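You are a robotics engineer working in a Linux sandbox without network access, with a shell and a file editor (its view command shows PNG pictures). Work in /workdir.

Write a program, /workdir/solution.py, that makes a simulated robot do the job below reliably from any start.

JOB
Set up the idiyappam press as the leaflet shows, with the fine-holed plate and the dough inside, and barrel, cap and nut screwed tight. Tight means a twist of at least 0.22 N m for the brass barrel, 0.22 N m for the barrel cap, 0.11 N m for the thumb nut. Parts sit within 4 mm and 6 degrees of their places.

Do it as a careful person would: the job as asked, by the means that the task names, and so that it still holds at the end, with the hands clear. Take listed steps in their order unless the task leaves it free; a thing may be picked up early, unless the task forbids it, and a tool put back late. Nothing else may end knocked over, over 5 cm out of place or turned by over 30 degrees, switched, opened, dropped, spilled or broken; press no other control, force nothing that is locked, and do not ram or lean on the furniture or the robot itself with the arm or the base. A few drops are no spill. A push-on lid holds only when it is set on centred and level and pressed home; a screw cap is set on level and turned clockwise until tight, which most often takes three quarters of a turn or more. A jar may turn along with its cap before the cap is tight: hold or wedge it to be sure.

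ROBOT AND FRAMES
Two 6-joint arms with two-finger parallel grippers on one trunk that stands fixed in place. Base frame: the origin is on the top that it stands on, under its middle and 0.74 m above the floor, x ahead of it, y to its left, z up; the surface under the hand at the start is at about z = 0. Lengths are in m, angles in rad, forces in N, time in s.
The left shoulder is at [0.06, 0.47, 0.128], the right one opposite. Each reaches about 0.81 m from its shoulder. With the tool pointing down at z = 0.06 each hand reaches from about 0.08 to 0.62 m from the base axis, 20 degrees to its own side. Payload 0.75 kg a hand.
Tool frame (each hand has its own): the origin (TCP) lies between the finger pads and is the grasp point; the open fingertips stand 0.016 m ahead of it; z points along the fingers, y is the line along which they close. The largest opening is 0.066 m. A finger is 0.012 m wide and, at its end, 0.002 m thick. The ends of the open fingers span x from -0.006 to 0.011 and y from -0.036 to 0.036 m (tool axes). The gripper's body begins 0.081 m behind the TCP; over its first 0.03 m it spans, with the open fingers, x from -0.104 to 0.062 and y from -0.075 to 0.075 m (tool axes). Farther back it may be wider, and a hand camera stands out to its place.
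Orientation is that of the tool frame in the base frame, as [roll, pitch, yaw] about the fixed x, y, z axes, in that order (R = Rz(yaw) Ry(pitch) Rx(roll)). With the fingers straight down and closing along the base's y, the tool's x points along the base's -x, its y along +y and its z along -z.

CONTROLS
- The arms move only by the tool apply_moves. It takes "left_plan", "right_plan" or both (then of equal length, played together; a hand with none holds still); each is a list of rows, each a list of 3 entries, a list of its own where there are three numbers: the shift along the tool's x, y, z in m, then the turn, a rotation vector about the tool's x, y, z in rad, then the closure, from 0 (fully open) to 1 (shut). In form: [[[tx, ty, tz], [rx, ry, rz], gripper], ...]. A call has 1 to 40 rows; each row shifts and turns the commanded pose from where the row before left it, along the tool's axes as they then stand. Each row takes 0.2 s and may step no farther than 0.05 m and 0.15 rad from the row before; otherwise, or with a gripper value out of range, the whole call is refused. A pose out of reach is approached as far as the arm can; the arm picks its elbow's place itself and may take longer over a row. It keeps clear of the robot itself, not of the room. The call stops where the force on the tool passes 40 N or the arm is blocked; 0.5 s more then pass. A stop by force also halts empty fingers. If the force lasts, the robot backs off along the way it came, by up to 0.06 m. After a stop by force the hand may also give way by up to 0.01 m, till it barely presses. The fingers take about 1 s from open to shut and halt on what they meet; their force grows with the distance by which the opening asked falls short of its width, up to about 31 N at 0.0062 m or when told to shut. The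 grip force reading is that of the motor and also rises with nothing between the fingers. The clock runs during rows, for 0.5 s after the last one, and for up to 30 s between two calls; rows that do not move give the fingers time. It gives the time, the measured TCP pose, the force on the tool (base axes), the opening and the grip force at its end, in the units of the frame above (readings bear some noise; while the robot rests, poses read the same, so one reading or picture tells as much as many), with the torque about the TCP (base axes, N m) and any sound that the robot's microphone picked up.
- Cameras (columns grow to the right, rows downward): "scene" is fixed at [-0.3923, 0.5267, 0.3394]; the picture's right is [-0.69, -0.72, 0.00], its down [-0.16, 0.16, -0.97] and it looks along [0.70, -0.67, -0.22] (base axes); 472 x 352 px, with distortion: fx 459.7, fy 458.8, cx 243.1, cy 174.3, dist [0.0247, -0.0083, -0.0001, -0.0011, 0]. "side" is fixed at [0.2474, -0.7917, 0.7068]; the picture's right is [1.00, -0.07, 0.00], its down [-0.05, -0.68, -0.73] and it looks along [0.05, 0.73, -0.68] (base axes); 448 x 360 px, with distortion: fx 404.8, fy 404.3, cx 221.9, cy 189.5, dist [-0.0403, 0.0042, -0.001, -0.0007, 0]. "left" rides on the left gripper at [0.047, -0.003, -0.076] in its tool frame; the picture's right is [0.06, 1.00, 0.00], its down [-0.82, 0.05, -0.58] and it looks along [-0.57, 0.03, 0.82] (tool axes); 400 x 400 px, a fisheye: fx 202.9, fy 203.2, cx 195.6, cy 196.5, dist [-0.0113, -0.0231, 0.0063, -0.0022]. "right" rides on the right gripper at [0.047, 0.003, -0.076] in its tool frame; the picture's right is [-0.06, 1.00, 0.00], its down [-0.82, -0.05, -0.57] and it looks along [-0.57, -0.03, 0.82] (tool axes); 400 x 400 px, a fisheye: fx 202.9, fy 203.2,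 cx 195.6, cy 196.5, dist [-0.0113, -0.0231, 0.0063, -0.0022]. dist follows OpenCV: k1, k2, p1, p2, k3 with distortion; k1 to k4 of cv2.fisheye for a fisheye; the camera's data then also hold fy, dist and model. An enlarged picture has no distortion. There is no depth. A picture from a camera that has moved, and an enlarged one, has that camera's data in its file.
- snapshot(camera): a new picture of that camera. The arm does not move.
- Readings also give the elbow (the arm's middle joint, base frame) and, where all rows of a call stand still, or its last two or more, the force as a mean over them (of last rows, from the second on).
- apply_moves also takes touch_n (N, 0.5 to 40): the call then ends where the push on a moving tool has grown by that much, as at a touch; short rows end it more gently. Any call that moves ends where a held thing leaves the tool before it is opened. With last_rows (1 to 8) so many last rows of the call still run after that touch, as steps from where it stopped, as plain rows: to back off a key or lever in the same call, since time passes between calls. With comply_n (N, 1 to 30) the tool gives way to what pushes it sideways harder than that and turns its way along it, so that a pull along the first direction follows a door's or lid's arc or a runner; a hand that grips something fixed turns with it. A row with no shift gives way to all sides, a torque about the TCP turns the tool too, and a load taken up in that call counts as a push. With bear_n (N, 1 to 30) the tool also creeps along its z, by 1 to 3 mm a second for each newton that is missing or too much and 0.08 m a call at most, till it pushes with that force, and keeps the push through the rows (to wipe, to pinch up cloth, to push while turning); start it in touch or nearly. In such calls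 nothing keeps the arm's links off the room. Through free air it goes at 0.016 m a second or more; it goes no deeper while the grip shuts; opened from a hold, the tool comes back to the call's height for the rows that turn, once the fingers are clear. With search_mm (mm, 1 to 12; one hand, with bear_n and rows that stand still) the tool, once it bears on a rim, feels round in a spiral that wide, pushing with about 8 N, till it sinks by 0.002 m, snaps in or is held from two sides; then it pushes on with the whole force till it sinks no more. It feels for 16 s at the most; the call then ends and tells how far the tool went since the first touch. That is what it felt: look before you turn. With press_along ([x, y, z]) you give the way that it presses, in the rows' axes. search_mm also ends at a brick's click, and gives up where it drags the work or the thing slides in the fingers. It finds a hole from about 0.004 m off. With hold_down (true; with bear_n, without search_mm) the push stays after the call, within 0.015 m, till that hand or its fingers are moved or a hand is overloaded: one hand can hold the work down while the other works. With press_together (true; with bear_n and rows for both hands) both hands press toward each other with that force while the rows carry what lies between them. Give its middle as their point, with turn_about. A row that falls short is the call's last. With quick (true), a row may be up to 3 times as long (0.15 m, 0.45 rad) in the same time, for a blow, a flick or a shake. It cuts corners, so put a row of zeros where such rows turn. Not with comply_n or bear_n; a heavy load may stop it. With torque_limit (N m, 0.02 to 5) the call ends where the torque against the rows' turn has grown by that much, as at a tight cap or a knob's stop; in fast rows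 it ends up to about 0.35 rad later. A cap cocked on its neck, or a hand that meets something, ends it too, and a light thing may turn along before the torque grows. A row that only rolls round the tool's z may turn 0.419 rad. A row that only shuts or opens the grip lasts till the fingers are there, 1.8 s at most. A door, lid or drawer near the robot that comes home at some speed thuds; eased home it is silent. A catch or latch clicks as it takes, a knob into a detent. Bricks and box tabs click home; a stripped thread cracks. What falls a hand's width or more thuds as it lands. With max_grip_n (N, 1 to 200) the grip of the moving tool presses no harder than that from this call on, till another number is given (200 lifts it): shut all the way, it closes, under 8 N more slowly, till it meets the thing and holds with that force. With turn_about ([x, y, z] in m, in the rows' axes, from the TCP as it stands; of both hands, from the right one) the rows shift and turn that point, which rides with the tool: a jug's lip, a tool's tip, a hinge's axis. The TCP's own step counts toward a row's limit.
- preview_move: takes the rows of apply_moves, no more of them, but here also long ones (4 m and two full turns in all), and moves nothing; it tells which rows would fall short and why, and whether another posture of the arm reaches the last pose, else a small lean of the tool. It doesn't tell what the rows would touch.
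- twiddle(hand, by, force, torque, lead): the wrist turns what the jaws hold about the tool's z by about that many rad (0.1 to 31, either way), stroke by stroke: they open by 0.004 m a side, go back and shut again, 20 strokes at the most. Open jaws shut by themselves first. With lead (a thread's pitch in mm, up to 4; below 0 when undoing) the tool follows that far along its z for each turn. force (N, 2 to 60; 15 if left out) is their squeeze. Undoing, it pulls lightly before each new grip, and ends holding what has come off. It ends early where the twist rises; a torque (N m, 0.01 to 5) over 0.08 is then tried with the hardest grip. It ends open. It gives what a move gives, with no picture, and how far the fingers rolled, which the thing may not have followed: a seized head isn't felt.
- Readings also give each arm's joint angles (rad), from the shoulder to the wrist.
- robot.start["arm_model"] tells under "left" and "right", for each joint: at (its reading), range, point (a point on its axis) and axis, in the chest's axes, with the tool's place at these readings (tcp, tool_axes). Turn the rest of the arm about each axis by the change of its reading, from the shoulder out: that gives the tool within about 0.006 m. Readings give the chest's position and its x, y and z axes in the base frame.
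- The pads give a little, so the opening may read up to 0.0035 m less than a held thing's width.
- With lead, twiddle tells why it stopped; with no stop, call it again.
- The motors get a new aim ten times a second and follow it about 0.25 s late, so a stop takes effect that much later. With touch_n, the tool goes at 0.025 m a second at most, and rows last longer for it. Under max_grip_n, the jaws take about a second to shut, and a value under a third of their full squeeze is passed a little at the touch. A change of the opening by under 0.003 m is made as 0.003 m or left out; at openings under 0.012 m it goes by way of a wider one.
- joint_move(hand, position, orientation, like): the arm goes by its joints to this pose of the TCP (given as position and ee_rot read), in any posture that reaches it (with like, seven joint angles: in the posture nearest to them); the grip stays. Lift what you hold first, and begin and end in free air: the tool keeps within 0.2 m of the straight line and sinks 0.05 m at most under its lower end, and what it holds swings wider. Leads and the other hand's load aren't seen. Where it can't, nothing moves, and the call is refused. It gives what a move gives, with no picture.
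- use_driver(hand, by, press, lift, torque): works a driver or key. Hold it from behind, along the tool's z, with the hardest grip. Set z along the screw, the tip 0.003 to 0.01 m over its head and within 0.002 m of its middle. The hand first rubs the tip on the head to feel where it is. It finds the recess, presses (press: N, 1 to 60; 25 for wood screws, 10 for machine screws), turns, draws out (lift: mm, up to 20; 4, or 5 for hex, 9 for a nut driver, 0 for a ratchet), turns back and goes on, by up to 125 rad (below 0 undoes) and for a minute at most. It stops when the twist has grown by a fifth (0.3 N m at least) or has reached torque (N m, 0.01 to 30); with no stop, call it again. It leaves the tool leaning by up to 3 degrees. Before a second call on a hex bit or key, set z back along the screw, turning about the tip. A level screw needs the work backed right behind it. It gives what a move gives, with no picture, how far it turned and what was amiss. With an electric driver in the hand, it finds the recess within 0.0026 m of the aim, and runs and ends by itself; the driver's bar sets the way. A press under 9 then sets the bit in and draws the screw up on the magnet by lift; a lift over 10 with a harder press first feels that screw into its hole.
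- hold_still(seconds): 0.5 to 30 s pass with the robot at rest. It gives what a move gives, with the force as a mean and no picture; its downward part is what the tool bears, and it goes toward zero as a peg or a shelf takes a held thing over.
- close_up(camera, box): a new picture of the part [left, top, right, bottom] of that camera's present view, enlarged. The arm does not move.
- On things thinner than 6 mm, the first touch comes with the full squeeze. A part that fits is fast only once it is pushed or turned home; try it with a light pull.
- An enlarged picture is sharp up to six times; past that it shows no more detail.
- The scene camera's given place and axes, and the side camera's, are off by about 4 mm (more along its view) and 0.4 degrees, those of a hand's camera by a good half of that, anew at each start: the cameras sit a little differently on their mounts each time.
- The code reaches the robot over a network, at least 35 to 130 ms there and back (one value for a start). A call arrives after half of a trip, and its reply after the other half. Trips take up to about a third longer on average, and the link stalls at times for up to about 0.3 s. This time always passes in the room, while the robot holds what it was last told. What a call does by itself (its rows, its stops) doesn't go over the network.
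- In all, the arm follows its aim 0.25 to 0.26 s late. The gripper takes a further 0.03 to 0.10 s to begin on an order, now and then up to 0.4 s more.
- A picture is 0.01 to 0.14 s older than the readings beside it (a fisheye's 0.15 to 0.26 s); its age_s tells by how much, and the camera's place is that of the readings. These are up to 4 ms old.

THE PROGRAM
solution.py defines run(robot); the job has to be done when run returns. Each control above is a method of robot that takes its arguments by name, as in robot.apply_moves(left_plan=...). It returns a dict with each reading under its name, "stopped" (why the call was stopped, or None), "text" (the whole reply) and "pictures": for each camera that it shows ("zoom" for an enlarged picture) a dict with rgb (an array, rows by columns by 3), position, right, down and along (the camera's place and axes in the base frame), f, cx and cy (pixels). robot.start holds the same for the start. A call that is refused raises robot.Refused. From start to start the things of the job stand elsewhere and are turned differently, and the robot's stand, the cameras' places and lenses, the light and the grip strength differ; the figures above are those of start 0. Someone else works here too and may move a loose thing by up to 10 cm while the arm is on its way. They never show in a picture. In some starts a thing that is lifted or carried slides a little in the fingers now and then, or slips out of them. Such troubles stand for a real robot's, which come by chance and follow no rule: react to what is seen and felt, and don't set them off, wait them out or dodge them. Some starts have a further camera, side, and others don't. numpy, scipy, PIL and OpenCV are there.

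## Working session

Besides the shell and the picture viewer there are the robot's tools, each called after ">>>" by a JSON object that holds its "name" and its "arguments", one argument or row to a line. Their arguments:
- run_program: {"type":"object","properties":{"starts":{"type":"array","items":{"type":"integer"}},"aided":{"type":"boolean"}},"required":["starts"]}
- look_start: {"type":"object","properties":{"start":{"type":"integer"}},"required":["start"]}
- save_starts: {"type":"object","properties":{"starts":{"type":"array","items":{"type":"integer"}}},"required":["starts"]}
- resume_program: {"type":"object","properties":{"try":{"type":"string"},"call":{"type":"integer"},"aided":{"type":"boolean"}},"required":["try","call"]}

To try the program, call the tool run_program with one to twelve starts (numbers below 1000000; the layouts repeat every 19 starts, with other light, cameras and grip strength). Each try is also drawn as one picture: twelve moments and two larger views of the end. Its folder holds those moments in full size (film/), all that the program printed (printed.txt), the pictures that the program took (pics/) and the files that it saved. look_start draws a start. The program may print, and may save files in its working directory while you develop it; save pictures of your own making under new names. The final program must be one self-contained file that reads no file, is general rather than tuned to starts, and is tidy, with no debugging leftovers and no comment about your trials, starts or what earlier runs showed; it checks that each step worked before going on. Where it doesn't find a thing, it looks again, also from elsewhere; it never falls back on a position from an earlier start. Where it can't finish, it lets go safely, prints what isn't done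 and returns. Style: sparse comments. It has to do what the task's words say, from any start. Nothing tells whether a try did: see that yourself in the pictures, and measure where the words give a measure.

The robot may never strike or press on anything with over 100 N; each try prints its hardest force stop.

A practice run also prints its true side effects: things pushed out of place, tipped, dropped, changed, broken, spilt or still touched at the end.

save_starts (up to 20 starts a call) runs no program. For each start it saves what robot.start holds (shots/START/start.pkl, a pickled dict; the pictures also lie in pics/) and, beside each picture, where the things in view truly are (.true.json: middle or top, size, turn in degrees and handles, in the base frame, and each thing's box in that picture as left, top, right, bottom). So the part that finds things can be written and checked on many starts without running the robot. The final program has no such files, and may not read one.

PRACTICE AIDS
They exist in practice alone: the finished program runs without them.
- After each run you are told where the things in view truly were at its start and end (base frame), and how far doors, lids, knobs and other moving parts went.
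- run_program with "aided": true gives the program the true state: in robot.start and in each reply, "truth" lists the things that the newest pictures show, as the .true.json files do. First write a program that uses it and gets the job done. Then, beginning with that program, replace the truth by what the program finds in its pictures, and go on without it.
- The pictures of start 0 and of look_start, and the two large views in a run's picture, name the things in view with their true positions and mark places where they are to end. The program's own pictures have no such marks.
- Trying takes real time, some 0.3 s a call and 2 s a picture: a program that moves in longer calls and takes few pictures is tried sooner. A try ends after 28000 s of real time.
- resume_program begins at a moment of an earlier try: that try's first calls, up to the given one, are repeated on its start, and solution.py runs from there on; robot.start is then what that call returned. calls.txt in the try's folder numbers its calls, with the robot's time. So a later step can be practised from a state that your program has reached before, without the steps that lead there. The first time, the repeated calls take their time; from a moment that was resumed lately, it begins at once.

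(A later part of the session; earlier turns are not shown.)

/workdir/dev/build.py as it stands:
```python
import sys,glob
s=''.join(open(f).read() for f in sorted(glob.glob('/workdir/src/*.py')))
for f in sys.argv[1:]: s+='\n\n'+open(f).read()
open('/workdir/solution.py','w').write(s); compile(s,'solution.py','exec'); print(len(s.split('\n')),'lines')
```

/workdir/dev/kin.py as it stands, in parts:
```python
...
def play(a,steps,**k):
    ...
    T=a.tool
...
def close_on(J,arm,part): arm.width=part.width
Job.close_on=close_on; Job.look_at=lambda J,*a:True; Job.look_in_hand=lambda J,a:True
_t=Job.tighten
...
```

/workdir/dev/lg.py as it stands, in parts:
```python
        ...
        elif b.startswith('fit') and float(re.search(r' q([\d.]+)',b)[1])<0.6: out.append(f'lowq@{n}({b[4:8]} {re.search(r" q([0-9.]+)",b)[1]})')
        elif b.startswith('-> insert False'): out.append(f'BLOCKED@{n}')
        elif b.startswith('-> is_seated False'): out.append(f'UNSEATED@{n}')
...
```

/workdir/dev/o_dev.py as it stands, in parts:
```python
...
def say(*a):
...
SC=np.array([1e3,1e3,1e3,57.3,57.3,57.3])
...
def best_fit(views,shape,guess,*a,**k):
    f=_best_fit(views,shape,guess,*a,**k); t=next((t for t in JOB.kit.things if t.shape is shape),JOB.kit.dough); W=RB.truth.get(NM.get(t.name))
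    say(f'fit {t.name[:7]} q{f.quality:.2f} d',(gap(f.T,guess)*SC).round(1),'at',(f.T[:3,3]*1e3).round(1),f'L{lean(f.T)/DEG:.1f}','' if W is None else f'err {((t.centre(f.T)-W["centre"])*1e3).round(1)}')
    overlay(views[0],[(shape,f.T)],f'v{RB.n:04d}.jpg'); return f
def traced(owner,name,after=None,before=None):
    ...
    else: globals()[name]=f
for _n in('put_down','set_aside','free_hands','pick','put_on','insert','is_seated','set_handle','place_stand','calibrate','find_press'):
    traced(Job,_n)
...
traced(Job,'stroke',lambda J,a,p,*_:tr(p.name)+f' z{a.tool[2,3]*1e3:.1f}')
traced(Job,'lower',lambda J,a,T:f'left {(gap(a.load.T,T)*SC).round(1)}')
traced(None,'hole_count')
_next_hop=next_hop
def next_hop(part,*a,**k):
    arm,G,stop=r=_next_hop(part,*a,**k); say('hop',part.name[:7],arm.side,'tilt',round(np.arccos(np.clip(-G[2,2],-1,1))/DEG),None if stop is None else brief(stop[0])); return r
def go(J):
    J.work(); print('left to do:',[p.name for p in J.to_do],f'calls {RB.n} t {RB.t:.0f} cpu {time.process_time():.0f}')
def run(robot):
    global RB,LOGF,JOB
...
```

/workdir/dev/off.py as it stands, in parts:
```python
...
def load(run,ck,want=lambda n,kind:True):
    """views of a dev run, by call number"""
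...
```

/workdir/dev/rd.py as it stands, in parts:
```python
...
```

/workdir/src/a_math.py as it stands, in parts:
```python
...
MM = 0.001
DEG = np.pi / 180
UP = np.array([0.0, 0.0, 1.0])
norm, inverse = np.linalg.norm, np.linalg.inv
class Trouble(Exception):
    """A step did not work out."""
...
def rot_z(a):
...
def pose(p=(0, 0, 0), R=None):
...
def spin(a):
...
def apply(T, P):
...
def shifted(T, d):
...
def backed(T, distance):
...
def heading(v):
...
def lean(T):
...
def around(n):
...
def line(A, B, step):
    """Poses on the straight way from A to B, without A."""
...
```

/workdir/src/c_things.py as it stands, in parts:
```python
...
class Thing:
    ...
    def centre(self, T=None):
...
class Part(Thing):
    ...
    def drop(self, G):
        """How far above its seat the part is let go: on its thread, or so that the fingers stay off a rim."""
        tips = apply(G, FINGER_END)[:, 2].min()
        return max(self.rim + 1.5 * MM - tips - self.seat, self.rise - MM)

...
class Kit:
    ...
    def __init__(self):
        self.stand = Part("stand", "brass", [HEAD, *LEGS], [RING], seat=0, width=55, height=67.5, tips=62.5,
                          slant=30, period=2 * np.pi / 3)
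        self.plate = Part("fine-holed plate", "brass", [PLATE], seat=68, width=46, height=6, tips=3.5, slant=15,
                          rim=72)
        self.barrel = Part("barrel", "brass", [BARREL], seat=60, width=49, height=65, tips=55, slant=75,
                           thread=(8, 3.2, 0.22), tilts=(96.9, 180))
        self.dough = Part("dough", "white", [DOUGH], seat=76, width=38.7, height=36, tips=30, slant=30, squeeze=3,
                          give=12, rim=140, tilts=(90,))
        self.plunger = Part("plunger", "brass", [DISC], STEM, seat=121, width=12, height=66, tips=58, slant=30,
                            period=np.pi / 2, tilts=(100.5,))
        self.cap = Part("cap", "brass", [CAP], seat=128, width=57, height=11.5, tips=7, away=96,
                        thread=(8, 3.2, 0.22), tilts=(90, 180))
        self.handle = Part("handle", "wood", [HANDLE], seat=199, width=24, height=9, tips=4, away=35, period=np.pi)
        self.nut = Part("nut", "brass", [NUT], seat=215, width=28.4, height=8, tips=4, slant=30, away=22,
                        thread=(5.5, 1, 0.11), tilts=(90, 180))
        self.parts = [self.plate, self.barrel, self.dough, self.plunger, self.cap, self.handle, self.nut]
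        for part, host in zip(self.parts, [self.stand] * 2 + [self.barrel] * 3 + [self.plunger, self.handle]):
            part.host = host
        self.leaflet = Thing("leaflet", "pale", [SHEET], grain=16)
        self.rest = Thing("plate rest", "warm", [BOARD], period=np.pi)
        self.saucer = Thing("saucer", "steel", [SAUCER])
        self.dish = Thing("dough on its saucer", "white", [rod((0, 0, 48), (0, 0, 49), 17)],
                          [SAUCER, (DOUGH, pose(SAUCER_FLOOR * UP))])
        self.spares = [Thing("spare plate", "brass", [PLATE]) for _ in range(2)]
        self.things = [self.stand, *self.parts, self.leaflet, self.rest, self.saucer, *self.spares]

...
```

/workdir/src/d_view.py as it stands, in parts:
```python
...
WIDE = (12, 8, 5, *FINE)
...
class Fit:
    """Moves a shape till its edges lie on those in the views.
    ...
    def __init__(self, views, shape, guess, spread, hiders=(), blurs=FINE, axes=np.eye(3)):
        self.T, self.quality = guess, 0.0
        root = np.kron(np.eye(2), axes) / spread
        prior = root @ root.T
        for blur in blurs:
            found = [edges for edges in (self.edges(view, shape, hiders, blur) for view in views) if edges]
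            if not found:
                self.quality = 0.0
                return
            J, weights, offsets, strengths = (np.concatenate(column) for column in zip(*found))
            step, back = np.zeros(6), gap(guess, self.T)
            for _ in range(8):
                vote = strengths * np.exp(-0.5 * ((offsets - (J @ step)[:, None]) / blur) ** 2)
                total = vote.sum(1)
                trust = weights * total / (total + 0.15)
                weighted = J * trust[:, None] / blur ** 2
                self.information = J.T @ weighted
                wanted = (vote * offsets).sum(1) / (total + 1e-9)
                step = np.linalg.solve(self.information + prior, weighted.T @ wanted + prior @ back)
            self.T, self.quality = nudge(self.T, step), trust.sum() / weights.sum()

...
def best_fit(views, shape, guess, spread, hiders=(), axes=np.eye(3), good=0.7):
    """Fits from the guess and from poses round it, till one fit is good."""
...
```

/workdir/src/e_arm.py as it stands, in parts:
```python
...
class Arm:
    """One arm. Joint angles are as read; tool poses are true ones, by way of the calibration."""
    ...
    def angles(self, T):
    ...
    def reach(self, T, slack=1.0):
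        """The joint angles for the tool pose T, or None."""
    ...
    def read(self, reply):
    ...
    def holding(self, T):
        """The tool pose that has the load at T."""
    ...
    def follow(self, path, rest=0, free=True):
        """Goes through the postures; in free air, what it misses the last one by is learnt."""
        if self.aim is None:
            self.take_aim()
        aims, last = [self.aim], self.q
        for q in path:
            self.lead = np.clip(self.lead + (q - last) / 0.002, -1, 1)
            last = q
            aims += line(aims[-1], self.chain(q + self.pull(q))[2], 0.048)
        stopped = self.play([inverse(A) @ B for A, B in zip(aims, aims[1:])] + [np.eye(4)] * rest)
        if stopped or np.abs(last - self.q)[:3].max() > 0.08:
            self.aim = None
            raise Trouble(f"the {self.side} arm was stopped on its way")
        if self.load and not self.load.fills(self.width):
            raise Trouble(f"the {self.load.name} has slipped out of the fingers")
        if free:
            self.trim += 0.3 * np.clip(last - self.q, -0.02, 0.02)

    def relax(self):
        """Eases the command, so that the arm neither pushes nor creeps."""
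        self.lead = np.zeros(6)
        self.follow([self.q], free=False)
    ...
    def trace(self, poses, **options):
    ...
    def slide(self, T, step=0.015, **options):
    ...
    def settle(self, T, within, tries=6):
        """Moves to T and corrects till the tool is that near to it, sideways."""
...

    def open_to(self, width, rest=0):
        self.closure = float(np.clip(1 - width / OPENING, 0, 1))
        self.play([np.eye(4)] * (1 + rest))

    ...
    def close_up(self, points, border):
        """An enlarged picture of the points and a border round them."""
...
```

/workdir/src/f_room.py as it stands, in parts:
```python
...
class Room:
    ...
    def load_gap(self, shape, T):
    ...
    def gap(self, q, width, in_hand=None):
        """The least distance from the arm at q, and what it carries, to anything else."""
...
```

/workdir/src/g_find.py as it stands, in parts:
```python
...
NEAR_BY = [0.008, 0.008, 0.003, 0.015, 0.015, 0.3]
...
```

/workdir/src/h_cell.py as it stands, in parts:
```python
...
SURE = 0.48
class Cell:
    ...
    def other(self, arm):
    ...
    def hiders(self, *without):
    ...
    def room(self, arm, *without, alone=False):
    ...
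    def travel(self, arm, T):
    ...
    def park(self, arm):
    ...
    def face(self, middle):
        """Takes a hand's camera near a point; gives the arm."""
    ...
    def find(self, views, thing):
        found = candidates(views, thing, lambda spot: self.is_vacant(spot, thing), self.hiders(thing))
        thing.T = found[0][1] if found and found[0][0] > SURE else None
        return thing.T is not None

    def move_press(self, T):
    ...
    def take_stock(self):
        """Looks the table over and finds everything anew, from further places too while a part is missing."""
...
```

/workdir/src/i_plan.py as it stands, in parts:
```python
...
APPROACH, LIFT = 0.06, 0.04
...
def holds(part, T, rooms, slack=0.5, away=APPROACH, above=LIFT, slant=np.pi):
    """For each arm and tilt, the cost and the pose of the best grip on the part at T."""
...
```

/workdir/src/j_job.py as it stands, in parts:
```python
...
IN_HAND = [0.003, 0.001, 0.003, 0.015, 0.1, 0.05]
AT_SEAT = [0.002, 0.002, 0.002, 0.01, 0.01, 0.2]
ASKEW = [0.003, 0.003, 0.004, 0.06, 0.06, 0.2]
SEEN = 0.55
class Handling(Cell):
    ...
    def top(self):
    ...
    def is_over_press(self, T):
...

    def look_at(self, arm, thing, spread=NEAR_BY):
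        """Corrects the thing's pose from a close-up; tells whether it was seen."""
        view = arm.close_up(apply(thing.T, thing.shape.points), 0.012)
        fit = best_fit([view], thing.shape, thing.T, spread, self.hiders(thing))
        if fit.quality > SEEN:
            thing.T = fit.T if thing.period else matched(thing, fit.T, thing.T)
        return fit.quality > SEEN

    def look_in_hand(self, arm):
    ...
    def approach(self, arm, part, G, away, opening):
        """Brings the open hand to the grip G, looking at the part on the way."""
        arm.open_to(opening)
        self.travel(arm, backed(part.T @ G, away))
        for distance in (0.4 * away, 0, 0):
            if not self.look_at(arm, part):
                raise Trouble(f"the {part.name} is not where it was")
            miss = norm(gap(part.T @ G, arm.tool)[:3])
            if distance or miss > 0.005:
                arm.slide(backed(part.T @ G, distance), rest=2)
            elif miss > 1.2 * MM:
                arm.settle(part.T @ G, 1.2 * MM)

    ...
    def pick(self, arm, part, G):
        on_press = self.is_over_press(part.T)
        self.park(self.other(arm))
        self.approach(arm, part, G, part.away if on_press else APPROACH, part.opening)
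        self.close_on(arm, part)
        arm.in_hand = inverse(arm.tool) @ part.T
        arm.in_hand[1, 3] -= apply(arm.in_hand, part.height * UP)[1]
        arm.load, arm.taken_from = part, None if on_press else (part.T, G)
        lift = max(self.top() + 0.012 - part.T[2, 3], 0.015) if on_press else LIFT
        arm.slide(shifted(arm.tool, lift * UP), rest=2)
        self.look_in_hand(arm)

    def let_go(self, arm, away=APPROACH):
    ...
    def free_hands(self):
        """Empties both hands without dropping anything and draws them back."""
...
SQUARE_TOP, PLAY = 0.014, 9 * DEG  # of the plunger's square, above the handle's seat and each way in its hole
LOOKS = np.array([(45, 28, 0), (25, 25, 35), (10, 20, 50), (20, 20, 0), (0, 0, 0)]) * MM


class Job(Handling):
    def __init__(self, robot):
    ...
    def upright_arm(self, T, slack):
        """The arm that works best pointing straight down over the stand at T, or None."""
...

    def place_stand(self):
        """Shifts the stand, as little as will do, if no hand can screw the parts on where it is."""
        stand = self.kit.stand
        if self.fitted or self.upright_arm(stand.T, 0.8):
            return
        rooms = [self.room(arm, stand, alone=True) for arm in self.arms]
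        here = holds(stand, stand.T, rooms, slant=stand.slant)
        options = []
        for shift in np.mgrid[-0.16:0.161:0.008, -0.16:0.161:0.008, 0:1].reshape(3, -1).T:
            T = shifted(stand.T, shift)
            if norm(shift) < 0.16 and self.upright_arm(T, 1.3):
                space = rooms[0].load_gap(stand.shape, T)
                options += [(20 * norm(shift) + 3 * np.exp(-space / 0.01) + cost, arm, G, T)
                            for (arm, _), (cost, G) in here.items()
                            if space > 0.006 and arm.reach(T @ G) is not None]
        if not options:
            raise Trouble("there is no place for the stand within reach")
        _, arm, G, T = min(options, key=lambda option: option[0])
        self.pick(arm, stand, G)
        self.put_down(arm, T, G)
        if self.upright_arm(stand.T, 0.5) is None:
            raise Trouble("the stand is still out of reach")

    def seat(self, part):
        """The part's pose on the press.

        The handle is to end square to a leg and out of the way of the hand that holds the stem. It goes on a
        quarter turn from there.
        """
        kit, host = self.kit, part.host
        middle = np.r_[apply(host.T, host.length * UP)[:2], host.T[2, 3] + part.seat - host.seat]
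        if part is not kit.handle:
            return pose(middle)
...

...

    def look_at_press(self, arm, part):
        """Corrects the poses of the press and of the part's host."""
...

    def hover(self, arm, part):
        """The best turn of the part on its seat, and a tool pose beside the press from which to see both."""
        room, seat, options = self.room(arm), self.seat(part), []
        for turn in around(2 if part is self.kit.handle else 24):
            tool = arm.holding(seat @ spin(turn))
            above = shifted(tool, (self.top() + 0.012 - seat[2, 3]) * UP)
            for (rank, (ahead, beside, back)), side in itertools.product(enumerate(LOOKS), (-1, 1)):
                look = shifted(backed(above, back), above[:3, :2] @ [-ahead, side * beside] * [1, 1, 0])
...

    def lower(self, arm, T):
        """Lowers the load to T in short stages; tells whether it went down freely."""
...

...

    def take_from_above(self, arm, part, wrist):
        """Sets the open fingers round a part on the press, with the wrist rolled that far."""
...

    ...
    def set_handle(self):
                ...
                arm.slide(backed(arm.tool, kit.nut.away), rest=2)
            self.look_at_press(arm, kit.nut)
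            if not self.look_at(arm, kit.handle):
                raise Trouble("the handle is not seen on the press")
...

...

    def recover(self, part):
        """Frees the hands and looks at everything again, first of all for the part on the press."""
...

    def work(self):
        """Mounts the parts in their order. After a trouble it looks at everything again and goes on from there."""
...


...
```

```bash
cd /workdir && python3 dev/lg.py 042_start3 176 206 | grep "lower\|fit"; python3 dev/rd.py 042_start3 182 187 'brass barrel'; python3 dev/rd.py 042_start3 196 202 'brass barrel'; grep -h "> lower" runs/042_start1/log.txt runs/042_start3/log.txt runs/039_start0/log.txt | grep True | awk '{$2="";print}' | cut -c1-70
```

```text
177 338 fit barrel q0.76 d [-0. -0. -0. -0. 0. -0.] at [192.2 11. 80.4] L0.2 err [2. -0.8 0.4]
183 343 lower right [191 13 67]L0
186 348 -> lower False left [1.5 3.3 5.4 0.7 -0.3 -0.4]
189 351 fit barrel q0.77 d [0.1 -0. 0. -0. -0.1 0. ] at [197. -29.3 88.3] L0.4 err [0.7 -1.2 0.3]
190 351 fit stand q0.70 d [-0.2 -0.2 0.3 0.1 0. -0. ] at [191.4 12.6 0.3] L0.1 err [1.4 -1.4 0.8]
192 353 fit barrel q0.77 d [-0. -0. -0. -0. -0. -0.] at [190.5 12.3 84.4] L0.3 err [1.1 -1.5 0.4]
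194 355 lower right [191 12 67]L0
197 359 -> lower True left [0.8 1.6 3.7 0.4 0.1 -0.3]
200 363 fit stand q0.70 d [0.3 -0.2 -0.4 -0.2 -0.1 -0.1] at [191.7 12.4 -0.1] L0.2 err [1.6 -1.5 0.4]
201 363 fit barrel q0.79 d [0.3 -0.1 -0.9 -0.1 -0.1 -0. ] at [191.6 12.4 67.4] L0.1 err [1.4 -1.4 -0.6]
205 373 fit barrel q0.77 d [0.2 -0.2 0.3 0. -0.1 -0.1] at [191.8 12.2 67.7] L0.1 err [1.7 -1.6 -0.3]
182 apply r 1 sum [ 0.2  0.7 -0.1] pos [193.3   9.8 126.6] F [2.0, 4.3, -5.6] M [-0.03, 0.11, 0.04] w 0.0486 g 33.0 None ([0.19, 0.013, 0.122], -44.0, 0)
183 apply r 1 sum [-0.4 -0.8  1.3] pos [192.9   9.5 126.9] F [0.2, 0.7, -6.8] M [0.02, -0.1, -0.1] w 0.0486 g 32.7 None ([0.19, 0.013, 0.122], -44.0, 0)
184 apply r 4 sum [-13.6  -1.9  13.5] pos [193.3  10.1 124. ] F [0.3, 1.4, -0.6] M [-0.11, -0.01, 0.13] w 0.0486 g 32.6 None ([0.19, 0.014, 0.12], -44.0, 1)
185 apply r 5 sum [-3.7 -0.2  3.7] pos [193.1  11.3 119.1] F [-0.1, 0.8, -0.6] M [-0.12, -0.01, 0.12] w 0.0486 g 32.9 None ([0.19, 0.015, 0.115], -44.0, 0)
186 apply r 5 sum [-3.9  0.   3.5] pos [193.8  12.8 116.8] F [0.6, -2.1, 1.9] M [-0.14, 0.02, 0.1] w 0.0486 g 33.0 None ([0.191, 0.016, 0.112], -44.0, 1)
187 apply r 3 sum [ 22.7   4.8 -21.5] pos [193.5  13.7 124.9] F [0.5, 0.9, -7.4] M [0.08, -0.07, -0.13] w 0.0486 g 32.6 None ([0.191, 0.017, 0.121], -44.0, 1)
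196 apply r 5 sum [-3.  -0.6  4.3] pos [193.3  10.5 119.3] F [1.8, 1.2, -1.1] M [-0.14, 0.02, 0.17] w 0.0486 g 33.0 None ([0.19, 0.014, 0.115], -44.0, 0)
197 apply r 5 sum [-3.2 -0.5  4.2] pos [193.3  11.  115.3] F [2.1, -1.3, 1.7] M [-0.29, 0.03, 0.18] w 0.0486 g 32.4 None ([0.19, 0.015, 0.111], -44.0, 0)
198 apply r 2 sum [0. 0. 0.] pos [193.4  10.4 114.8] F [-0.8, -0.7, -0.5] M [0.1, -0.07, -0.12] w 0.0656 g 0.1 None ([0.19, 0.014, 0.108], -44.0, 0)
199 apply r 7 sum [  9.4   5.1 -74.5] pos [225.3 -18.7 162. ] F [-0.1, 0.5, -3.0] M [0.07, -0.04, -0.12] w 0.0656 g 0.2 None ([0.19, 0.014, 0.108], -44.0, 0)
202 apply r 16 sum [-138.7 -331.5 -286.2] pos [ 306.6 -499.   254. ] F [5.8, -0.4, 2.1] M [0.04, -0.12, 0.02] w 0.0656 g 0.1 None ([0.19, 0.014, 0.108], -44.0, 0)
106  -> lower True left [-0.1 -0.3 1. -0.4 -0.3 -0.2]
130  -> lower True left [ 0.4 -1.2 4.2 0.2 0.9 0.4]
231  -> lower True left [-0.2 -1. 1.2 -0.5 0.1 -0. ]
258  -> lower True left [-0.4 -0.1 1.3 -0.1 0.1 -0. ]
313  -> lower True left [-0.4 0.2 0.8 -0.2 0.1 0. ]
668  -> lower True left [-0. -0.4 0.7 -0. -0. -0.1]
671  -> lower True left [-0.1 -0.2 -0.2 -0. -0. -0.1]
100  -> lower True left [ 0.4 0.4 -0.1 0.1 -0.1 -0.1]
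197  -> lower True left [ 0.8 1.6 3.7 0.4 0.1 -0.3]
292  -> lower True left [ 0.1 0.7 -2.5 -0.1 0.1 0.1]
485  -> lower True left [ 0.7 0.6 2.6 0.4 -0.2 0.4]
544  -> lower True left [ 0.1 -0.2 1. -0.1 0. 0.1]
82  -> lower True left [ 0.5 1.3 0.2 0.2 -0.1 0. ]
111  -> lower True left [ 0.4 -1.7 3.9 -0.4 0. 0.2]
209  -> lower True left [-1.4 -0.8 -2.4 0. 0.1 -0.1]
237  -> lower True left [-0.7 0.3 0.8 -0.3 0.1 -0.1]
278  -> lower True left [-0.4 0.4 0.4 -0.1 0. 0.1]
392  -> lower True left [-0.1 -0.5 1.1 0.1 -0.2 0.1]
395  -> lower True left [-0.4 0.1 2.5 0.1 -0.1 0.2]
423  -> lower True left [ 0.1 -0.5 2. -0. -0.1 0.1]
```

```bash
cd /workdir && python3 - <<'E'
import pickle
L=pickle.load(open('runs/042_start3/log.pkl','rb')); last=None; out=[]
for n,k,r in L:
    T={t['name']:t for t in r.get('truth') or []}
    if 'brass plunger' in T and r['call']>490:
        z=T['brass plunger']['centre'][2]
        if z<0.169 and z!=last: out.append(f"{z*1e3:.0f}")
        last=z
print(' '.join(out)); print(z)
E
python3 dev/lg.py 042_start1 660 676 | cut -c1-150
```

```text
168 167 168 168 168 166 168 168 168 168 167 168 168
0.173
# 042_start1
660 1027 fit stand q0.61 d [-0.2 -0.6 -0.1 1.1 0.4 1.7] at [234.2 106.8 -0.4] L1.3 err [0.4 2. 0.1]
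661 1027 fit plunger q0.59 d [3.3 -0.6 -3.6 0.4 1.3 0.8] at [234.1 106.8 118. ] L0.1 err [1.1 1.9 0.5]
663 1030 fit handle q0.82 d [0. 0. -0.1 0.1 -0.2 0. ] at [235.1 107. 231.1] L0.1 err [2.1 2. 0.1]
664 1031 insert left handle [235 107 196]L0
664 1031 lower left [235 107 205]L0
668 1037 -> lower True left [-0. -0.4 0.7 -0. -0. -0.1]
669 1044 lower left [235 107 195]L0
671 1047 -> lower True left [-0.1 -0.2 -0.2 -0. -0. -0.1]
671 1047 -> insert True
673 1050 is_seated left handle 0.000
674 1050 fit stand q0.70 d [0.7 0.4 -0.1 0.2 1.1 -0. ] at [234.9 107.2 -0.5] L0.2 err [1.9 2.2 -0. ]
675 1050 fit plunger q0.62 d [-3.4 1. 0.2 0.1 -0.5 1.5] at [233.7 107.8 118.1] L0.6 err [1.3 2.7 0.6]
676 1050 fit handle q0.79 d [-0.6 -0.9 -1.3 -3. 0.9 -0. ] at [234.5 106.2 194.7] L3.1 err [1.6 1.6 -0.4]
676 1050 -> is_seated False
676 1050 x the handle does not sit at its place
676 1050 x the handle does not sit at its place
676 1050 == recover: ck_676
676 1050 recover handle
676 1050 free_hands
# 042_start18
```

```bash
cd /workdir && cp -r src /tmp/src_bak1 && python3 - <<'E'
def sub(p,a,b,n=1):
    s=open(p).read(); assert s.count(a)>=1,(p,a); assert n!=1 or s.count(a)==1,(p,a,s.count(a)); open(p,'w').write(s.replace(a,b))
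# priors in real units
sub('src/d_view.py','''        prior = root @ root.T
        for blur''','''        for blur''')
sub('src/d_view.py','''            step, back = np.zeros(6), gap(guess, self.T)
''','''            step, back = np.zeros(6), gap(guess, self.T)
            prior = root @ root.T * max(weights.sum() / 10, 1)  # the edge points' errors go together
''')
sub('src/h_cell.py','''found and found[0][0] > SURE else None''','''found and found[0][0] > SURE - 0.08 * (thing.colour == "white") else None''')
p='src/j_job.py'
sub(p,'''AT_SEAT = [0.002, 0.002, 0.002, 0.01, 0.01, 0.2]
''','''UPRIGHT = [0.008, 0.008, 0.002, 0.005, 0.005, 0.3]
AT_SEAT = [0.002, 0.002, 0.002, 0.01, 0.01, 0.2]
LEVEL = [0.002, 0.002, 0.0001, 0.001, 0.001, 0.2]
''')
sub(p,'''    def look_at(self, arm, thing, spread=NEAR_BY):
        """Corrects the thing's pose from a close-up; tells whether it was seen."""
        view = arm.close_up(apply(thing.T, thing.shape.points), 0.012)
        fit = best_fit([view], thing.shape, thing.T, spread, self.hiders(thing))
''','''    def look_at(self, arm, thing, spread=NEAR_BY, made_of=()):
        """Corrects the thing's pose from a close-up; tells whether it was seen."""
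        view = arm.close_up(apply(thing.T, thing.shape.points), 0.012)
        fit = best_fit([view], thing.shape, thing.T, spread, self.hiders(thing, *made_of))
''')
sub(p,'''        for distance in (0.4 * away, 0, 0):
            if not self.look_at(arm, part):
                raise Trouble(f"the {part.name} is not where it was")
''','''        for distance in (0.4 * away, 0, 0):
            before = part.T
            if not self.look_at(arm, part):
                raise Trouble(f"the {part.name} is not where it was")
            if part is not self.kit.handle:
                G = spin(heading(before[:3, 0] @ part.T[:3, :3])) @ G
''')
sub(p,'''arm.load, arm.taken_from = part, None if on_press else (part.T, G)''','''arm.load, arm.taken_from = part, None if on_press else (part.T, inverse(arm.in_hand))''')
s=open(p).read()
a=s.index('    def place_stand(self):'); b=s.index('    def seat(self, part):')
s=s[:a]+'''    def place_stand(self):
        """Slides the stand, as little as will do, if no hand can screw the parts on where it is."""
        kit, stand = self.kit, self.kit.stand
        if self.upright_arm(stand.T, 0.2 if self.fitted else 0.8):
            return
        held = next((part for part in (kit.cap, kit.barrel) if part in self.fitted), stand)
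        rooms = [self.room(arm, stand, *self.fitted, alone=True) for arm in self.arms]
        here = holds(held, held.T, [self.room(arm, held, alone=True) for arm in self.arms], slant=30 * DEG)
        options = []
        for shift in np.mgrid[-0.16:0.161:0.008, -0.16:0.161:0.008, 0:1].reshape(3, -1).T:
            if norm(shift) < 0.16 and self.upright_arm(shifted(stand.T, shift), 1.3):
                space = min(rooms[0].load_gap(stand.shape, T) for T in line(stand.T, shifted(stand.T, shift), 0.02))
                options += [(20 * norm(shift) + 3 * np.exp(-space / 0.01) + cost, arm, G, shift)
                            for (arm, _), (cost, G) in here.items()
                            if space > 0.004 and arm.reach(shifted(held.T @ G, shift)) is not None]
        if not options:
            raise Trouble("there is no place for the stand within reach")
        _, arm, G, shift = min(options, key=lambda option: option[0])
        self.park(self.other(arm))
        self.approach(arm, held, G, APPROACH, held.opening)
        self.close_on(arm, held)
        self.move_press(shifted(stand.T, arm.drag(shift)))
        arm.open_to(held.opening, rest=1)
        arm.slide(backed(arm.tool, APPROACH), rest=2)
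        self.look_at_press(arm)
        if self.upright_arm(stand.T, 0.5) is None:
            raise Trouble("the stand is still out of reach")

'''+s[b:]
a=s.index('    def look_at_press(self, arm, part):'); b=s.index('    def hover(self')
s=s[:a]+'''    def look_at_press(self, arm, host=None):
        """Corrects the poses of the press and of the part on it that is to take the next one."""
        stand = self.kit.stand
        firm = [part for part in self.tight if part is not self.kit.nut]
        press = self.kit.press(firm)
        press.T = pose(stand.T[:3, 3] * [1, 1, 0], rot_z(heading(stand.T[:, 0])))
        self.move_press(press.T)
        if not self.look_at(arm, press, UPRIGHT, [stand, *firm]):
            raise Trouble("the stand is not where it was")
        self.move_press(press.T)
        if host in self.fitted:
            host.T = stand.T @ pose(host.seat * UP, rot_z(heading(host.T[:3, 0] @ stand.T[:3, :3])))
            self.look_at(arm, host, AT_SEAT)

'''+s[b:]
a=s.index('    def lower(self, arm, T):'); b=s.index('    def take_from_above(')
s=s[:a]+'''    def lower(self, arm, T, press=0.0):
        """Lowers the load to T in short stages and feels round where it is held up; tells whether it got there."""
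        part = arm.load
        drop = part.T[2, 3] - T[2, 3]
        for height in np.linspace(drop, -press, int(abs(drop + press) / 0.004) + 2)[1:]:
            goal, due = arm.holding(shifted(T, height * UP)), T[2, 3] + max(height, 0)
            arm.slide(goal, step=0.002, rest=1, free=False)
            if part.T[2, 3] - due < 2.5 * MM:
                arm.learn(arm.angles(shifted(goal, 0.6 * (arm.tool[2, 3] - goal[2, 3]) * UP)) - arm.offsets, 0.6)
            else:
                arm.trace([shifted(goal, shift) for shift in SPIRAL], rest=1, free=False)
                if part.T[2, 3] - due > 4 * MM:
                    return False
        return True

    def insert(self, arm, part, T):
        """Lowers the part to its seat T, or to the start of its thread.

        The handle is turned on the way till it has found the square, and back to the middle of its play.
        """
        if part is self.kit.handle:
            if not self.lower(arm, shifted(T, SQUARE_TOP * UP), 0.004):
                return False
            way, feeling = np.copysign(1, arm.sign * arm.q[5]), shifted(T, (SQUARE_TOP - 0.005) * UP)
            turns = way * np.r_[np.linspace(0, np.pi / 2 + PLAY, 28), np.pi / 2 + PLAY * np.array([1, 0.6, 0.3, 0])]
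            arm.trace([arm.holding(feeling @ spin(a)) for a in turns], free=False)
            T = T @ spin(turns[-1])
        drop = part.drop(inverse(arm.in_hand))
        return self.lower(arm, shifted(T, drop * UP), 0 if part.rim else 1.5 * MM)

    def is_seated(self, arm, part, rise):
        """Looks whether the part sits level at its place, that far above its seat."""
        self.look_at_press(arm, part.host)
        place = pose(self.seat(part)[:3, 3] + rise * UP, rot_z(heading(part.T[:, 0])))
        for spread in (ASKEW, LEVEL):
            part.T = place
            if self.look_at(arm, part, spread) and norm(gap(part.T, place)[:3]) < 3.5 * MM and lean(part.T) < 5 * DEG:
                return True
        return False

    def put_on(self, arm, part):
        for _ in range(4):
            R, look = self.hover(arm, part)
            self.travel(arm, look)
            self.look_in_hand(arm)
            self.look_at_press(arm, part.host)
            T = pose(self.seat(part)[:3, 3], R)
            above = shifted(T, (self.top() + 0.012 - T[2, 3]) * UP)
            arm.slide(arm.holding(above), rest=2)
            if not self.look_in_hand(arm):
                raise Trouble(f"the {part.name} is not seen between the fingers")
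            if self.lower(arm, shifted(above, -0.009 * UP)):
                arm.settle(arm.holding(shifted(above, -0.01 * UP)), 0.6 * MM, 3)
                if self.insert(arm, part, T):
                    T = pose(T[:3, 3] + part.rise * UP, rot_z(heading(part.T[:, 0])))
                    self.let_go(arm, part.away)
                    part.T = T
                    if not self.is_seated(arm, part, part.rise):
                        raise Trouble(f"the {part.name} does not sit at its place")
                    return
            arm.slide(shifted(arm.tool, (above[2, 3] - part.T[2, 3]) * UP), step=0.004)
        raise Trouble(f"the {part.name} does not go down to its place")

'''+s[b:]
a=s.index('    def recover(self, part):'); b=s.index('    def work(self):')
s=s[:a]+'''    def find_on_press(self, part):
        """Looks for the part at its seat and above it; if it sits well, it counts as put on."""
        seat = self.seat(part)
        arm = self.face(part.centre(seat))
        self.look_at_press(arm, part.host)
        turns = around(12)[:6] if part is self.kit.handle else [0]
        places = [shifted(seat @ spin(a), (part.rise + high) * UP) for high in (0, 0.008, 0.016) for a in turns]
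        view = arm.close_up(np.concatenate([apply(T, part.shape.points) for T in places]), 0.012)
        fit = max((Fit([view], part.shape, T, ASKEW, self.hiders(part), WIDE[1:]) for T in places),
                  key=lambda fit: fit.quality)
        if fit.quality > SEEN:
            part.T = fit.T
            if self.is_seated(arm, part, part.rise):
                self.fitted.append(part)
            else:
                part.T = fit.T

    def recover(self, part):
        """Frees the hands and looks at everything again; a part that is not on the table may be on the press."""
        self.free_hands()
        at_press = part.T is not None and self.is_over_press(part.T)
        self.take_stock()
        if part not in self.fitted and (at_press or part.T is None):
            self.find_on_press(part)

'''+s[b:]
s=s.replace('''            self.look_at_press(arm, kit.nut)
            if not self.look_at(arm, kit.handle):''','''            self.look_at_press(arm)
            if not self.look_at(arm, kit.handle):''')
s=s.replace('''        room, seat, options = self.room(arm), self.seat(part), []
        for turn in around(2 if part is self.kit.handle else 24):''','''        room, seat, options = self.room(arm), self.seat(part), []
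        turns, sides = (around(2), (-2, 2)) if part is self.kit.handle else (around(24), (-1, 1))
        for turn in turns:''').replace("itertools.product(enumerate(LOOKS), (-1, 1)):","itertools.product(enumerate(LOOKS), sides):")
s=s.replace('''(0, 0, 0)]) * MM

''','''(0, 0, 0)]) * MM
SPIRAL = [radius * MM * rot_z(k * np.pi / 4)[0] for k, radius in enumerate([*np.linspace(0.8, 2.6, 22), 1.3, 0])]

''')
open(p,'w').write(s)
sub('src/c_things.py','self.seat, self.rise - MM)','self.seat, self.rise)')
sub('src/c_things.py','''tips=62.5,
                          slant=30, period''','''tips=62.5,
                          period''')
p='src/e_arm.py'
sub(p,'''        if free:
            self.trim += 0.3 * np.clip(last - self.q, -0.02, 0.02)
''','''        if free:
            self.learn(last, 0.3)

    def learn(self, q, share):
        self.trim += share * np.clip(q - self.q, -0.02, 0.02)
''')
sub(p,'''    def open_to(self''','''    def drag(self, shift):
        """Slides what is gripped over the table, bearing a part of its weight; gives how far it went."""
        start = self.tool
        aim = shifted(start, 0.006 * UP)
        for _ in range(int(norm(shift) / 0.008) + 6):
            self.trace([aim], free=False)
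            left = (shift - gap(self.tool, start)[:3]) * [1, 1, 0]
            if norm(left) < 0.003:
                break
            aim = shifted(aim, left * min(0.8, 0.008 / norm(left)))
        self.relax()
        return gap(self.tool, start)[:3] * [1, 1, 0]

    def open_to(self''')
p='dev/o_dev.py'
sub(p,"t=next((t for t in JOB.kit.things if t.shape is shape),JOB.kit.dough); W","t=next((t for t in JOB.kit.things if t.shape is shape),JOB.kit.dough if len(shape.solids)==1 else JOB.kit.stand); W")
sub(p,"lambda J,a,T:f'left","lambda J,a,T,*_:f'left")
sub(p,"'calibrate','find_press')","'calibrate','find_press','find_on_press')")
sub(p,"traced(None,'hole_count')","""traced(None,'hole_count')
_trace=Arm.trace
def _tr(a,poses,**k):
    if len(poses)==len(SPIRAL) and a.load and k.get('rest')==1 and norm(poses[0][:3,3]-poses[-1][:3,3])<0.001:
        z=a.tool[2,3]; _trace(a,poses,**k); say(f'wiggle {(z-poses[-1][2,3])*1e3:.1f}>{(a.tool[2,3]-poses[-1][2,3])*1e3:.1f} at {a.load.T[2,3]*1e3:.0f}')
    else: _trace(a,poses,**k)
Arm.trace=_tr""")
sub('dev/lg.py',"        elif b.startswith('-> insert False')","        elif b.startswith('wiggle'): out.append(f'W@{n}({b[7:]})')\n        elif b.startswith('-> insert False')")
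E
python3 dev/build.py dev/o_dev.py; sed -i 's/^Job.close_on=close_on; /Arm.learn=lambda *a:None; Job.close_on=close_on; /' dev/kin.py; OMP_NUM_THREADS=1 python3 dev/kin.py 0 18 3
```

```text
1886 lines
0 moved 0 t461 n199 cpu5 fine: l15 barr: l60 doug: l30 plun: r0 cap: r0 hand: r0 nut: r0 stem -101 cam-1.0 gap6 q[ 2.07  1.02 -2.38] handle -0
18 moved 75 t511 n222 cpu16 fine: l15 barr: l90>(0.30,0.19,97) l60 doug: l30 plun: r15 cap: r0 hand: r0 nut: r0 stem -98 cam-1.0 gap7 q[ 2.    1.   -2.27] handle 0
3 moved 16 t527 n228 cpu20 fine: l0 barr: r45 doug: l0 plun: r30 cap: r0>(0.34,0.00,0) l0 hand: r0>(0.32,0.03,0) l0 nut: r15 stem 135 cam-1.0 gap7 q[ 1.63  1.5  -2.24] handle 0
```

```bash
cd /workdir && python3 - <<'E'
def sub(p,a,b,n=1):
    s=open(p).read(); assert s.count(a)>=1,(p,a); assert n!=1 or s.count(a)==1,(p,a,s.count(a)); open(p,'w').write(s.replace(a,b))
sub('src/j_job.py','''        arm = self.face(part.centre(seat))
        self.look_at_press(arm, part.host)
''','''        arm = self.face(part.centre(seat))
''')
sub('dev/o_dev.py',"'put_on','insert',","'put_on',")
sub('dev/o_dev.py',"traced(None,'hole_count')","traced(None,'hole_count')\ntraced(Job,'insert',before=lambda J,a,p,T:say('entry',(gap(p.T,T)*SC).round(1)))")
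E
python3 dev/build.py dev/o_dev.py
```

```text
1886 lines
```

>>> {"name": "run_program", "arguments": {
  "starts": [1,3,5,8,10,18],
  "aided": true
}}

```text
start 1: the program ran to its end; ended at 1167 s after 726 calls; force stops 0; side effects: none; picture: runs/044_start1/film.png
truly, at the start (base frame, m): press stand middle [0.233, 0.105, 0.036], turned -73.0 degrees; fine-holed plate middle [0.404, 0.346, 0.026], turned -96.0 degrees; dough roll middle [0.285, 0.378, 0.027], turned -96.0 degrees; brass plunger middle [0.461, 0.099, 0.053], turned -152.0 degrees; cross handle middle [0.54, -0.328, 0.008], turned 70.0 degrees; brass barrel middle [0.515, 0.313, 0.029], turned 51.0 degrees; barrel cap middle [0.238, -0.411, 0.012], turned -152.0 degrees; thumb nut middle [0.289, -0.076, 0.01], turned 165.0 degrees; slotted plate middle [0.397, 0.266, 0.026], turned -66.0 degrees; plate rest middle [0.404, 0.346, 0.011], turned -96.0 degrees; leaflet middle [0.625, -0.017, 0.133], turned -95.0 degrees; steel saucer middle [0.285, 0.378, 0.006], turned -96.0 degrees; star plate middle [0.412, 0.425, 0.026], turned -96.0 degrees
truly, at the end (base frame, m): press stand middle [0.233, 0.105, 0.036], turned -73.0 degrees; fine-holed plate middle [0.233, 0.105, 0.072], turned -59.0 degrees; dough roll middle [0.234, 0.106, 0.097], turned -143.0 degrees; brass plunger middle [0.232, 0.105, 0.171], turned -31.0 degrees; cross handle middle [0.232, 0.105, 0.204], turned 143.0 degrees; brass barrel middle [0.233, 0.105, 0.1], turned -151.0 degrees; barrel cap middle [0.233, 0.105, 0.14], turned 13.0 degrees; thumb nut middle [0.232, 0.105, 0.222], turned 32.0 degrees; star plate middle [0.413, 0.425, 0.026], turned -96.0 degrees; steel saucer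 middle [0.285, 0.378, 0.006], turned -96.0 degrees; plate rest middle [0.405, 0.346, 0.011], turned -96.0 degrees; slotted plate middle [0.397, 0.266, 0.026], turned -66.0 degrees
Trouble: the handle is not seen on the press.
Trouble: the handle is not seen on the press.
Trouble: the handle is not seen on the press.
Trouble: the handle is not seen on the press.
Trouble: the handle is not seen on the press.
left to do: ['nut'] calls 726 t 1167 cpu 122

start 3: the program ran to its end; ended at 1270 s after 805 calls; force stops 0; side effects: none; picture: runs/044_start3/film.png
truly, at the start (base frame, m): press stand middle [0.181, 0.004, 0.036], turned 160.0 degrees; fine-holed plate middle [0.307, 0.287, 0.026], turned -88.0 degrees; dough roll middle [0.16, 0.316, 0.027], turned -105.0 degrees; brass plunger middle [0.048, -0.143, 0.053], turned 7.0 degrees; cross handle middle [0.183, -0.249, 0.008], turned 179.0 degrees; brass barrel middle [0.361, 0.04, 0.029], turned -73.0 degrees; barrel cap middle [0.454, -0.296, 0.012], turned 75.0 degrees; thumb nut middle [0.129, -0.158, 0.01], turned -92.0 degrees; slotted plate middle [0.31, 0.207, 0.026], turned -58.0 degrees; leaflet middle [0.563, 0.057, 0.133], turned -90.0 degrees; plate rest middle [0.307, 0.287, 0.011], turned -88.0 degrees; star plate middle [0.305, 0.367, 0.026], turned -88.0 degrees; steel saucer middle [0.16, 0.316, 0.006], turned -105.0 degrees
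truly, at the end (base frame, m): press stand middle [0.162, 0.09, 0.036], turned 159.0 degrees; fine-holed plate middle [0.162, 0.091, 0.072], turned -30.0 degrees; dough roll middle [0.162, 0.09, 0.098], turned -47.0 degrees; brass plunger middle [0.163, 0.09, 0.173], turned -80.0 degrees; cross handle middle [0.162, 0.09, 0.207], turned 10.0 degrees; brass barrel middle [0.162, 0.09, 0.1], turned 135.0 degrees; barrel cap middle [0.162, 0.09, 0.14], turned 29.0 degrees; thumb nut middle [0.163, 0.09, 0.224], turned 100.0 degrees; star plate middle [0.305, 0.367, 0.026], turned -88.0 degrees; plate rest middle [0.307, 0.287, 0.011], turned -88.0 degrees; steel saucer middle [0.16, 0.316, 0.006], turned -105.0 degrees; steel canister middle [0.59, 0.62, 0.068], turned -76.0 degrees; slotted plate middle [0.31, 0.207, 0.026], turned -58.0 degrees
Trouble: the stand is not where it was.
Trouble: the handle is not seen on the press.
Trouble: the handle is not seen on the press.
Trouble: the handle is not seen on the press.
Trouble: the handle is not seen on the press.
Trouble: the handle is not seen on the press.
left to do: ['nut'] calls 805 t 1270 cpu 118

start 5: the program ran to its end; ended at 1761 s after 1052 calls; force stops 0; side effects: none; picture: runs/044_start5/film.png
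truly, at the start (base frame, m): press stand middle [0.188, 0.008, 0.036], turned 114.0 degrees; fine-holed plate middle [0.35, 0.253, 0.026], turned -92.0 degrees; dough roll middle [0.074, 0.281, 0.027], turned -120.0 degrees; brass plunger middle [0.206, -0.243, 0.053], turned -116.0 degrees; cross handle middle [0.338, -0.206, 0.008], turned 82.0 degrees; brass barrel middle [0.228, 0.213, 0.029], turned 169.0 degrees; barrel cap middle [0.123, -0.202, 0.012], turned -44.0 degrees; thumb nut middle [0.355, -0.057, 0.01], turned 155.0 degrees; slotted plate middle [0.347, 0.173, 0.026], turned -62.0 degrees; plate rest middle [0.35, 0.253, 0.011], turned -92.0 degrees; leaflet middle [0.523, -0.032, 0.133], turned -96.0 degrees; star plate middle [0.353, 0.333, 0.026], turned -92.0 degrees; steel saucer middle [0.074, 0.281, 0.006], turned -120.0 degrees
truly, at the end (base frame, m): press stand middle [0.21, 0.026, 0.036], turned 118.0 degrees; fine-holed plate middle [0.21, 0.026, 0.072], turned -16.0 degrees; dough roll middle [0.209, 0.027, 0.097], turned -128.0 degrees; brass plunger middle [0.21, 0.025, 0.171], turned -127.0 degrees; cross handle middle [0.21, 0.025, 0.205], turned 143.0 degrees; brass barrel middle [0.21, 0.026, 0.1], turned -129.0 degrees; barrel cap middle [0.21, 0.026, 0.14], turned 152.0 degrees; thumb nut middle [0.21, 0.025, 0.222], turned -168.0 degrees; star plate middle [0.353, 0.333, 0.026], turned -92.0 degrees; plate rest middle [0.35, 0.253, 0.011], turned -92.0 degrees; steel canister middle [0.59, 0.62, 0.068], turned -76.0 degrees; steel saucer middle [0.074, 0.281, 0.006], turned -120.0 degrees; slotted plate middle [0.347, 0.173, 0.026], turned -62.0 degrees
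Trouble: the nut does not get tight.
Trouble: the right arm was stopped on its way.
Trouble: the stand is not where it was.
Trouble: the stand is not where it was.
Trouble: the handle is not seen on the press.
left to do: ['nut'] calls 1052 t 1761 cpu 133

start 8: the program ran to its end; ended at 1305 s after 804 calls; force stops 0; side effects: none; picture: runs/044_start8/film.png
truly, at the start (base frame, m): press stand middle [0.276, 0.011, 0.036], turned -102.0 degrees; fine-holed plate middle [0.406, 0.279, 0.026], turned -93.0 degrees; dough roll middle [0.265, 0.39, 0.027], turned -75.0 degrees; brass plunger middle [0.425, -0.114, 0.053], turned -34.0 degrees; cross handle middle [0.212, -0.331, 0.008], turned -32.0 degrees; brass barrel middle [0.162, 0.207, 0.029], turned 140.0 degrees; barrel cap middle [0.221, -0.139, 0.012], turned -87.0 degrees; thumb nut middle [0.361, -0.242, 0.01], turned 86.0 degrees; slotted plate middle [0.401, 0.199, 0.026], turned -63.0 degrees; plate rest middle [0.406, 0.279, 0.011], turned -93.0 degrees; star plate middle [0.41, 0.359, 0.026], turned -93.0 degrees; leaflet middle [0.615, 0.096, 0.133], turned -94.0 degrees; steel saucer middle [0.265, 0.39, 0.006], turned -75.0 degrees
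truly, at the end (base frame, m): press stand middle [0.198, 0.048, 0.036], turned -101.0 degrees; fine-holed plate middle [0.197, 0.047, 0.072], turned -120.0 degrees; dough roll middle [0.198, 0.046, 0.097], turned -80.0 degrees; brass plunger middle [0.198, 0.047, 0.171], turned 148.0 degrees; cross handle middle [0.198, 0.047, 0.204], turned 149.0 degrees; brass barrel middle [0.198, 0.048, 0.1], turned -129.0 degrees; barrel cap middle [0.198, 0.048, 0.14], turned 171.0 degrees; thumb nut middle [0.198, 0.047, 0.222], turned 88.0 degrees; steel saucer middle [0.265, 0.39, 0.006], turned -75.0 degrees; star plate middle [0.41, 0.359, 0.026], turned -93.0 degrees; plate rest middle [0.406, 0.279, 0.011], turned -93.0 degrees; slotted plate middle [0.401, 0.199, 0.026], turned -63.0 degrees
Trouble: the stand is not where it was.
Trouble: the stand is not where it was.
Trouble: the handle is not seen on the press.
Trouble: the handle is not seen on the press.
Trouble: the handle is not seen on the press.
Trouble: the handle is not seen on the press.
left to do: ['nut'] calls 804 t 1305 cpu 127

start 10: the program ran to its end; ended at 1162 s after 662 calls; force stops 0; side effects: none; picture: runs/044_start10/film.png
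truly, at the start (base frame, m): press stand middle [0.229, -0.105, 0.036], turned -178.0 degrees; fine-holed plate middle [0.279, 0.178, 0.026], turned -90.0 degrees; dough roll middle [0.059, 0.225, 0.027], turned -61.0 degrees; brass plunger middle [0.035, -0.298, 0.053], turned 178.0 degrees; cross handle middle [0.217, -0.359, 0.008], turned -175.0 degrees; brass barrel middle [0.11, 0.077, 0.029], turned -167.0 degrees; barrel cap middle [0.074, -0.127, 0.012], turned 30.0 degrees; thumb nut middle [0.262, -0.271, 0.01], turned 148.0 degrees; steel canister middle [0.54, 0.52, 0.068], turned -76.0 degrees; star plate middle [0.279, 0.258, 0.026], turned -90.0 degrees; plate rest middle [0.279, 0.178, 0.011], turned -90.0 degrees
truly, at the end (base frame, m): press stand middle [0.228, -0.105, 0.036], turned -178.0 degrees; fine-holed plate middle [0.228, -0.104, 0.072], turned -45.0 degrees; dough roll middle [0.229, -0.105, 0.097], turned 12.0 degrees; brass plunger middle [0.229, -0.105, 0.171], turned 31.0 degrees; cross handle middle [0.229, -0.105, 0.204], turned 121.0 degrees; brass barrel middle [0.228, -0.105, 0.1], turned -114.0 degrees; barrel cap middle [0.228, -0.105, 0.14], turned 121.0 degrees; thumb nut middle [0.229, -0.105, 0.222], turned -61.0 degrees; steel canister middle [0.54, 0.52, 0.068], turned -76.0 degrees; star plate middle [0.279, 0.258, 0.026], turned -90.0 degrees; plate rest middle [0.279, 0.178, 0.011], turned -90.0 degrees; steel saucer middle [0.059, 0.225, 0.006], turned -61.0 degrees
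Trouble: the stand is not where it was.
left to do: [] calls 662 t 1162 cpu 95

start 18: the program ran to its end; ended at 1002 s after 630 calls; force stops 0; side effects: none; picture: runs/044_start18/film.png
truly, at the start (base frame, m): press stand middle [0.39, -0.024, 0.036], turned -55.0 degrees; fine-holed plate middle [0.434, 0.298, 0.026], turned -89.0 degrees; dough roll middle [0.276, 0.32, 0.027], turned -111.0 degrees; brass plunger middle [0.158, -0.037, 0.053], turned 67.0 degrees; cross handle middle [0.395, -0.316, 0.008], turned 89.0 degrees; brass barrel middle [0.261, 0.197, 0.029], turned -164.0 degrees; barrel cap middle [0.192, -0.242, 0.012], turned 115.0 degrees; thumb nut middle [0.467, -0.172, 0.01], turned -89.0 degrees; slotted plate middle [0.435, 0.218, 0.026], turned -59.0 degrees; leaflet middle [0.641, -0.019, 0.133], turned -86.0 degrees; plate rest middle [0.434, 0.298, 0.011], turned -89.0 degrees; steel saucer middle [0.276, 0.32, 0.006], turned -111.0 degrees; star plate middle [0.432, 0.378, 0.026], turned -89.0 degrees
truly, at the end (base frame, m): press stand middle [0.358, -0.092, 0.036], turned -49.0 degrees; fine-holed plate middle [0.358, -0.093, 0.072], turned 164.0 degrees; dough roll middle [0.357, -0.093, 0.098], turned 117.0 degrees; brass plunger middle [0.358, -0.092, 0.173], turned 9.0 degrees; cross handle middle [0.357, -0.092, 0.207], turned 11.0 degrees; brass barrel middle [0.358, -0.092, 0.1], turned 111.0 degrees; barrel cap middle [0.358, -0.092, 0.14], turned 130.0 degrees; thumb nut middle [0.358, -0.092, 0.224], turned 153.0 degrees; star plate middle [0.432, 0.378, 0.026], turned -89.0 degrees; steel saucer middle [0.276, 0.32, 0.006], turned -111.0 degrees; plate rest middle [0.434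, 0.298, 0.011], turned -89.0 degrees; slotted plate middle [0.435, 0.218, 0.026], turned -59.0 degrees; steel canister middle [0.69, 0.62, 0.068], turned -76.0 degrees
left to do: [] calls 630 t 1002 cpu 77
```

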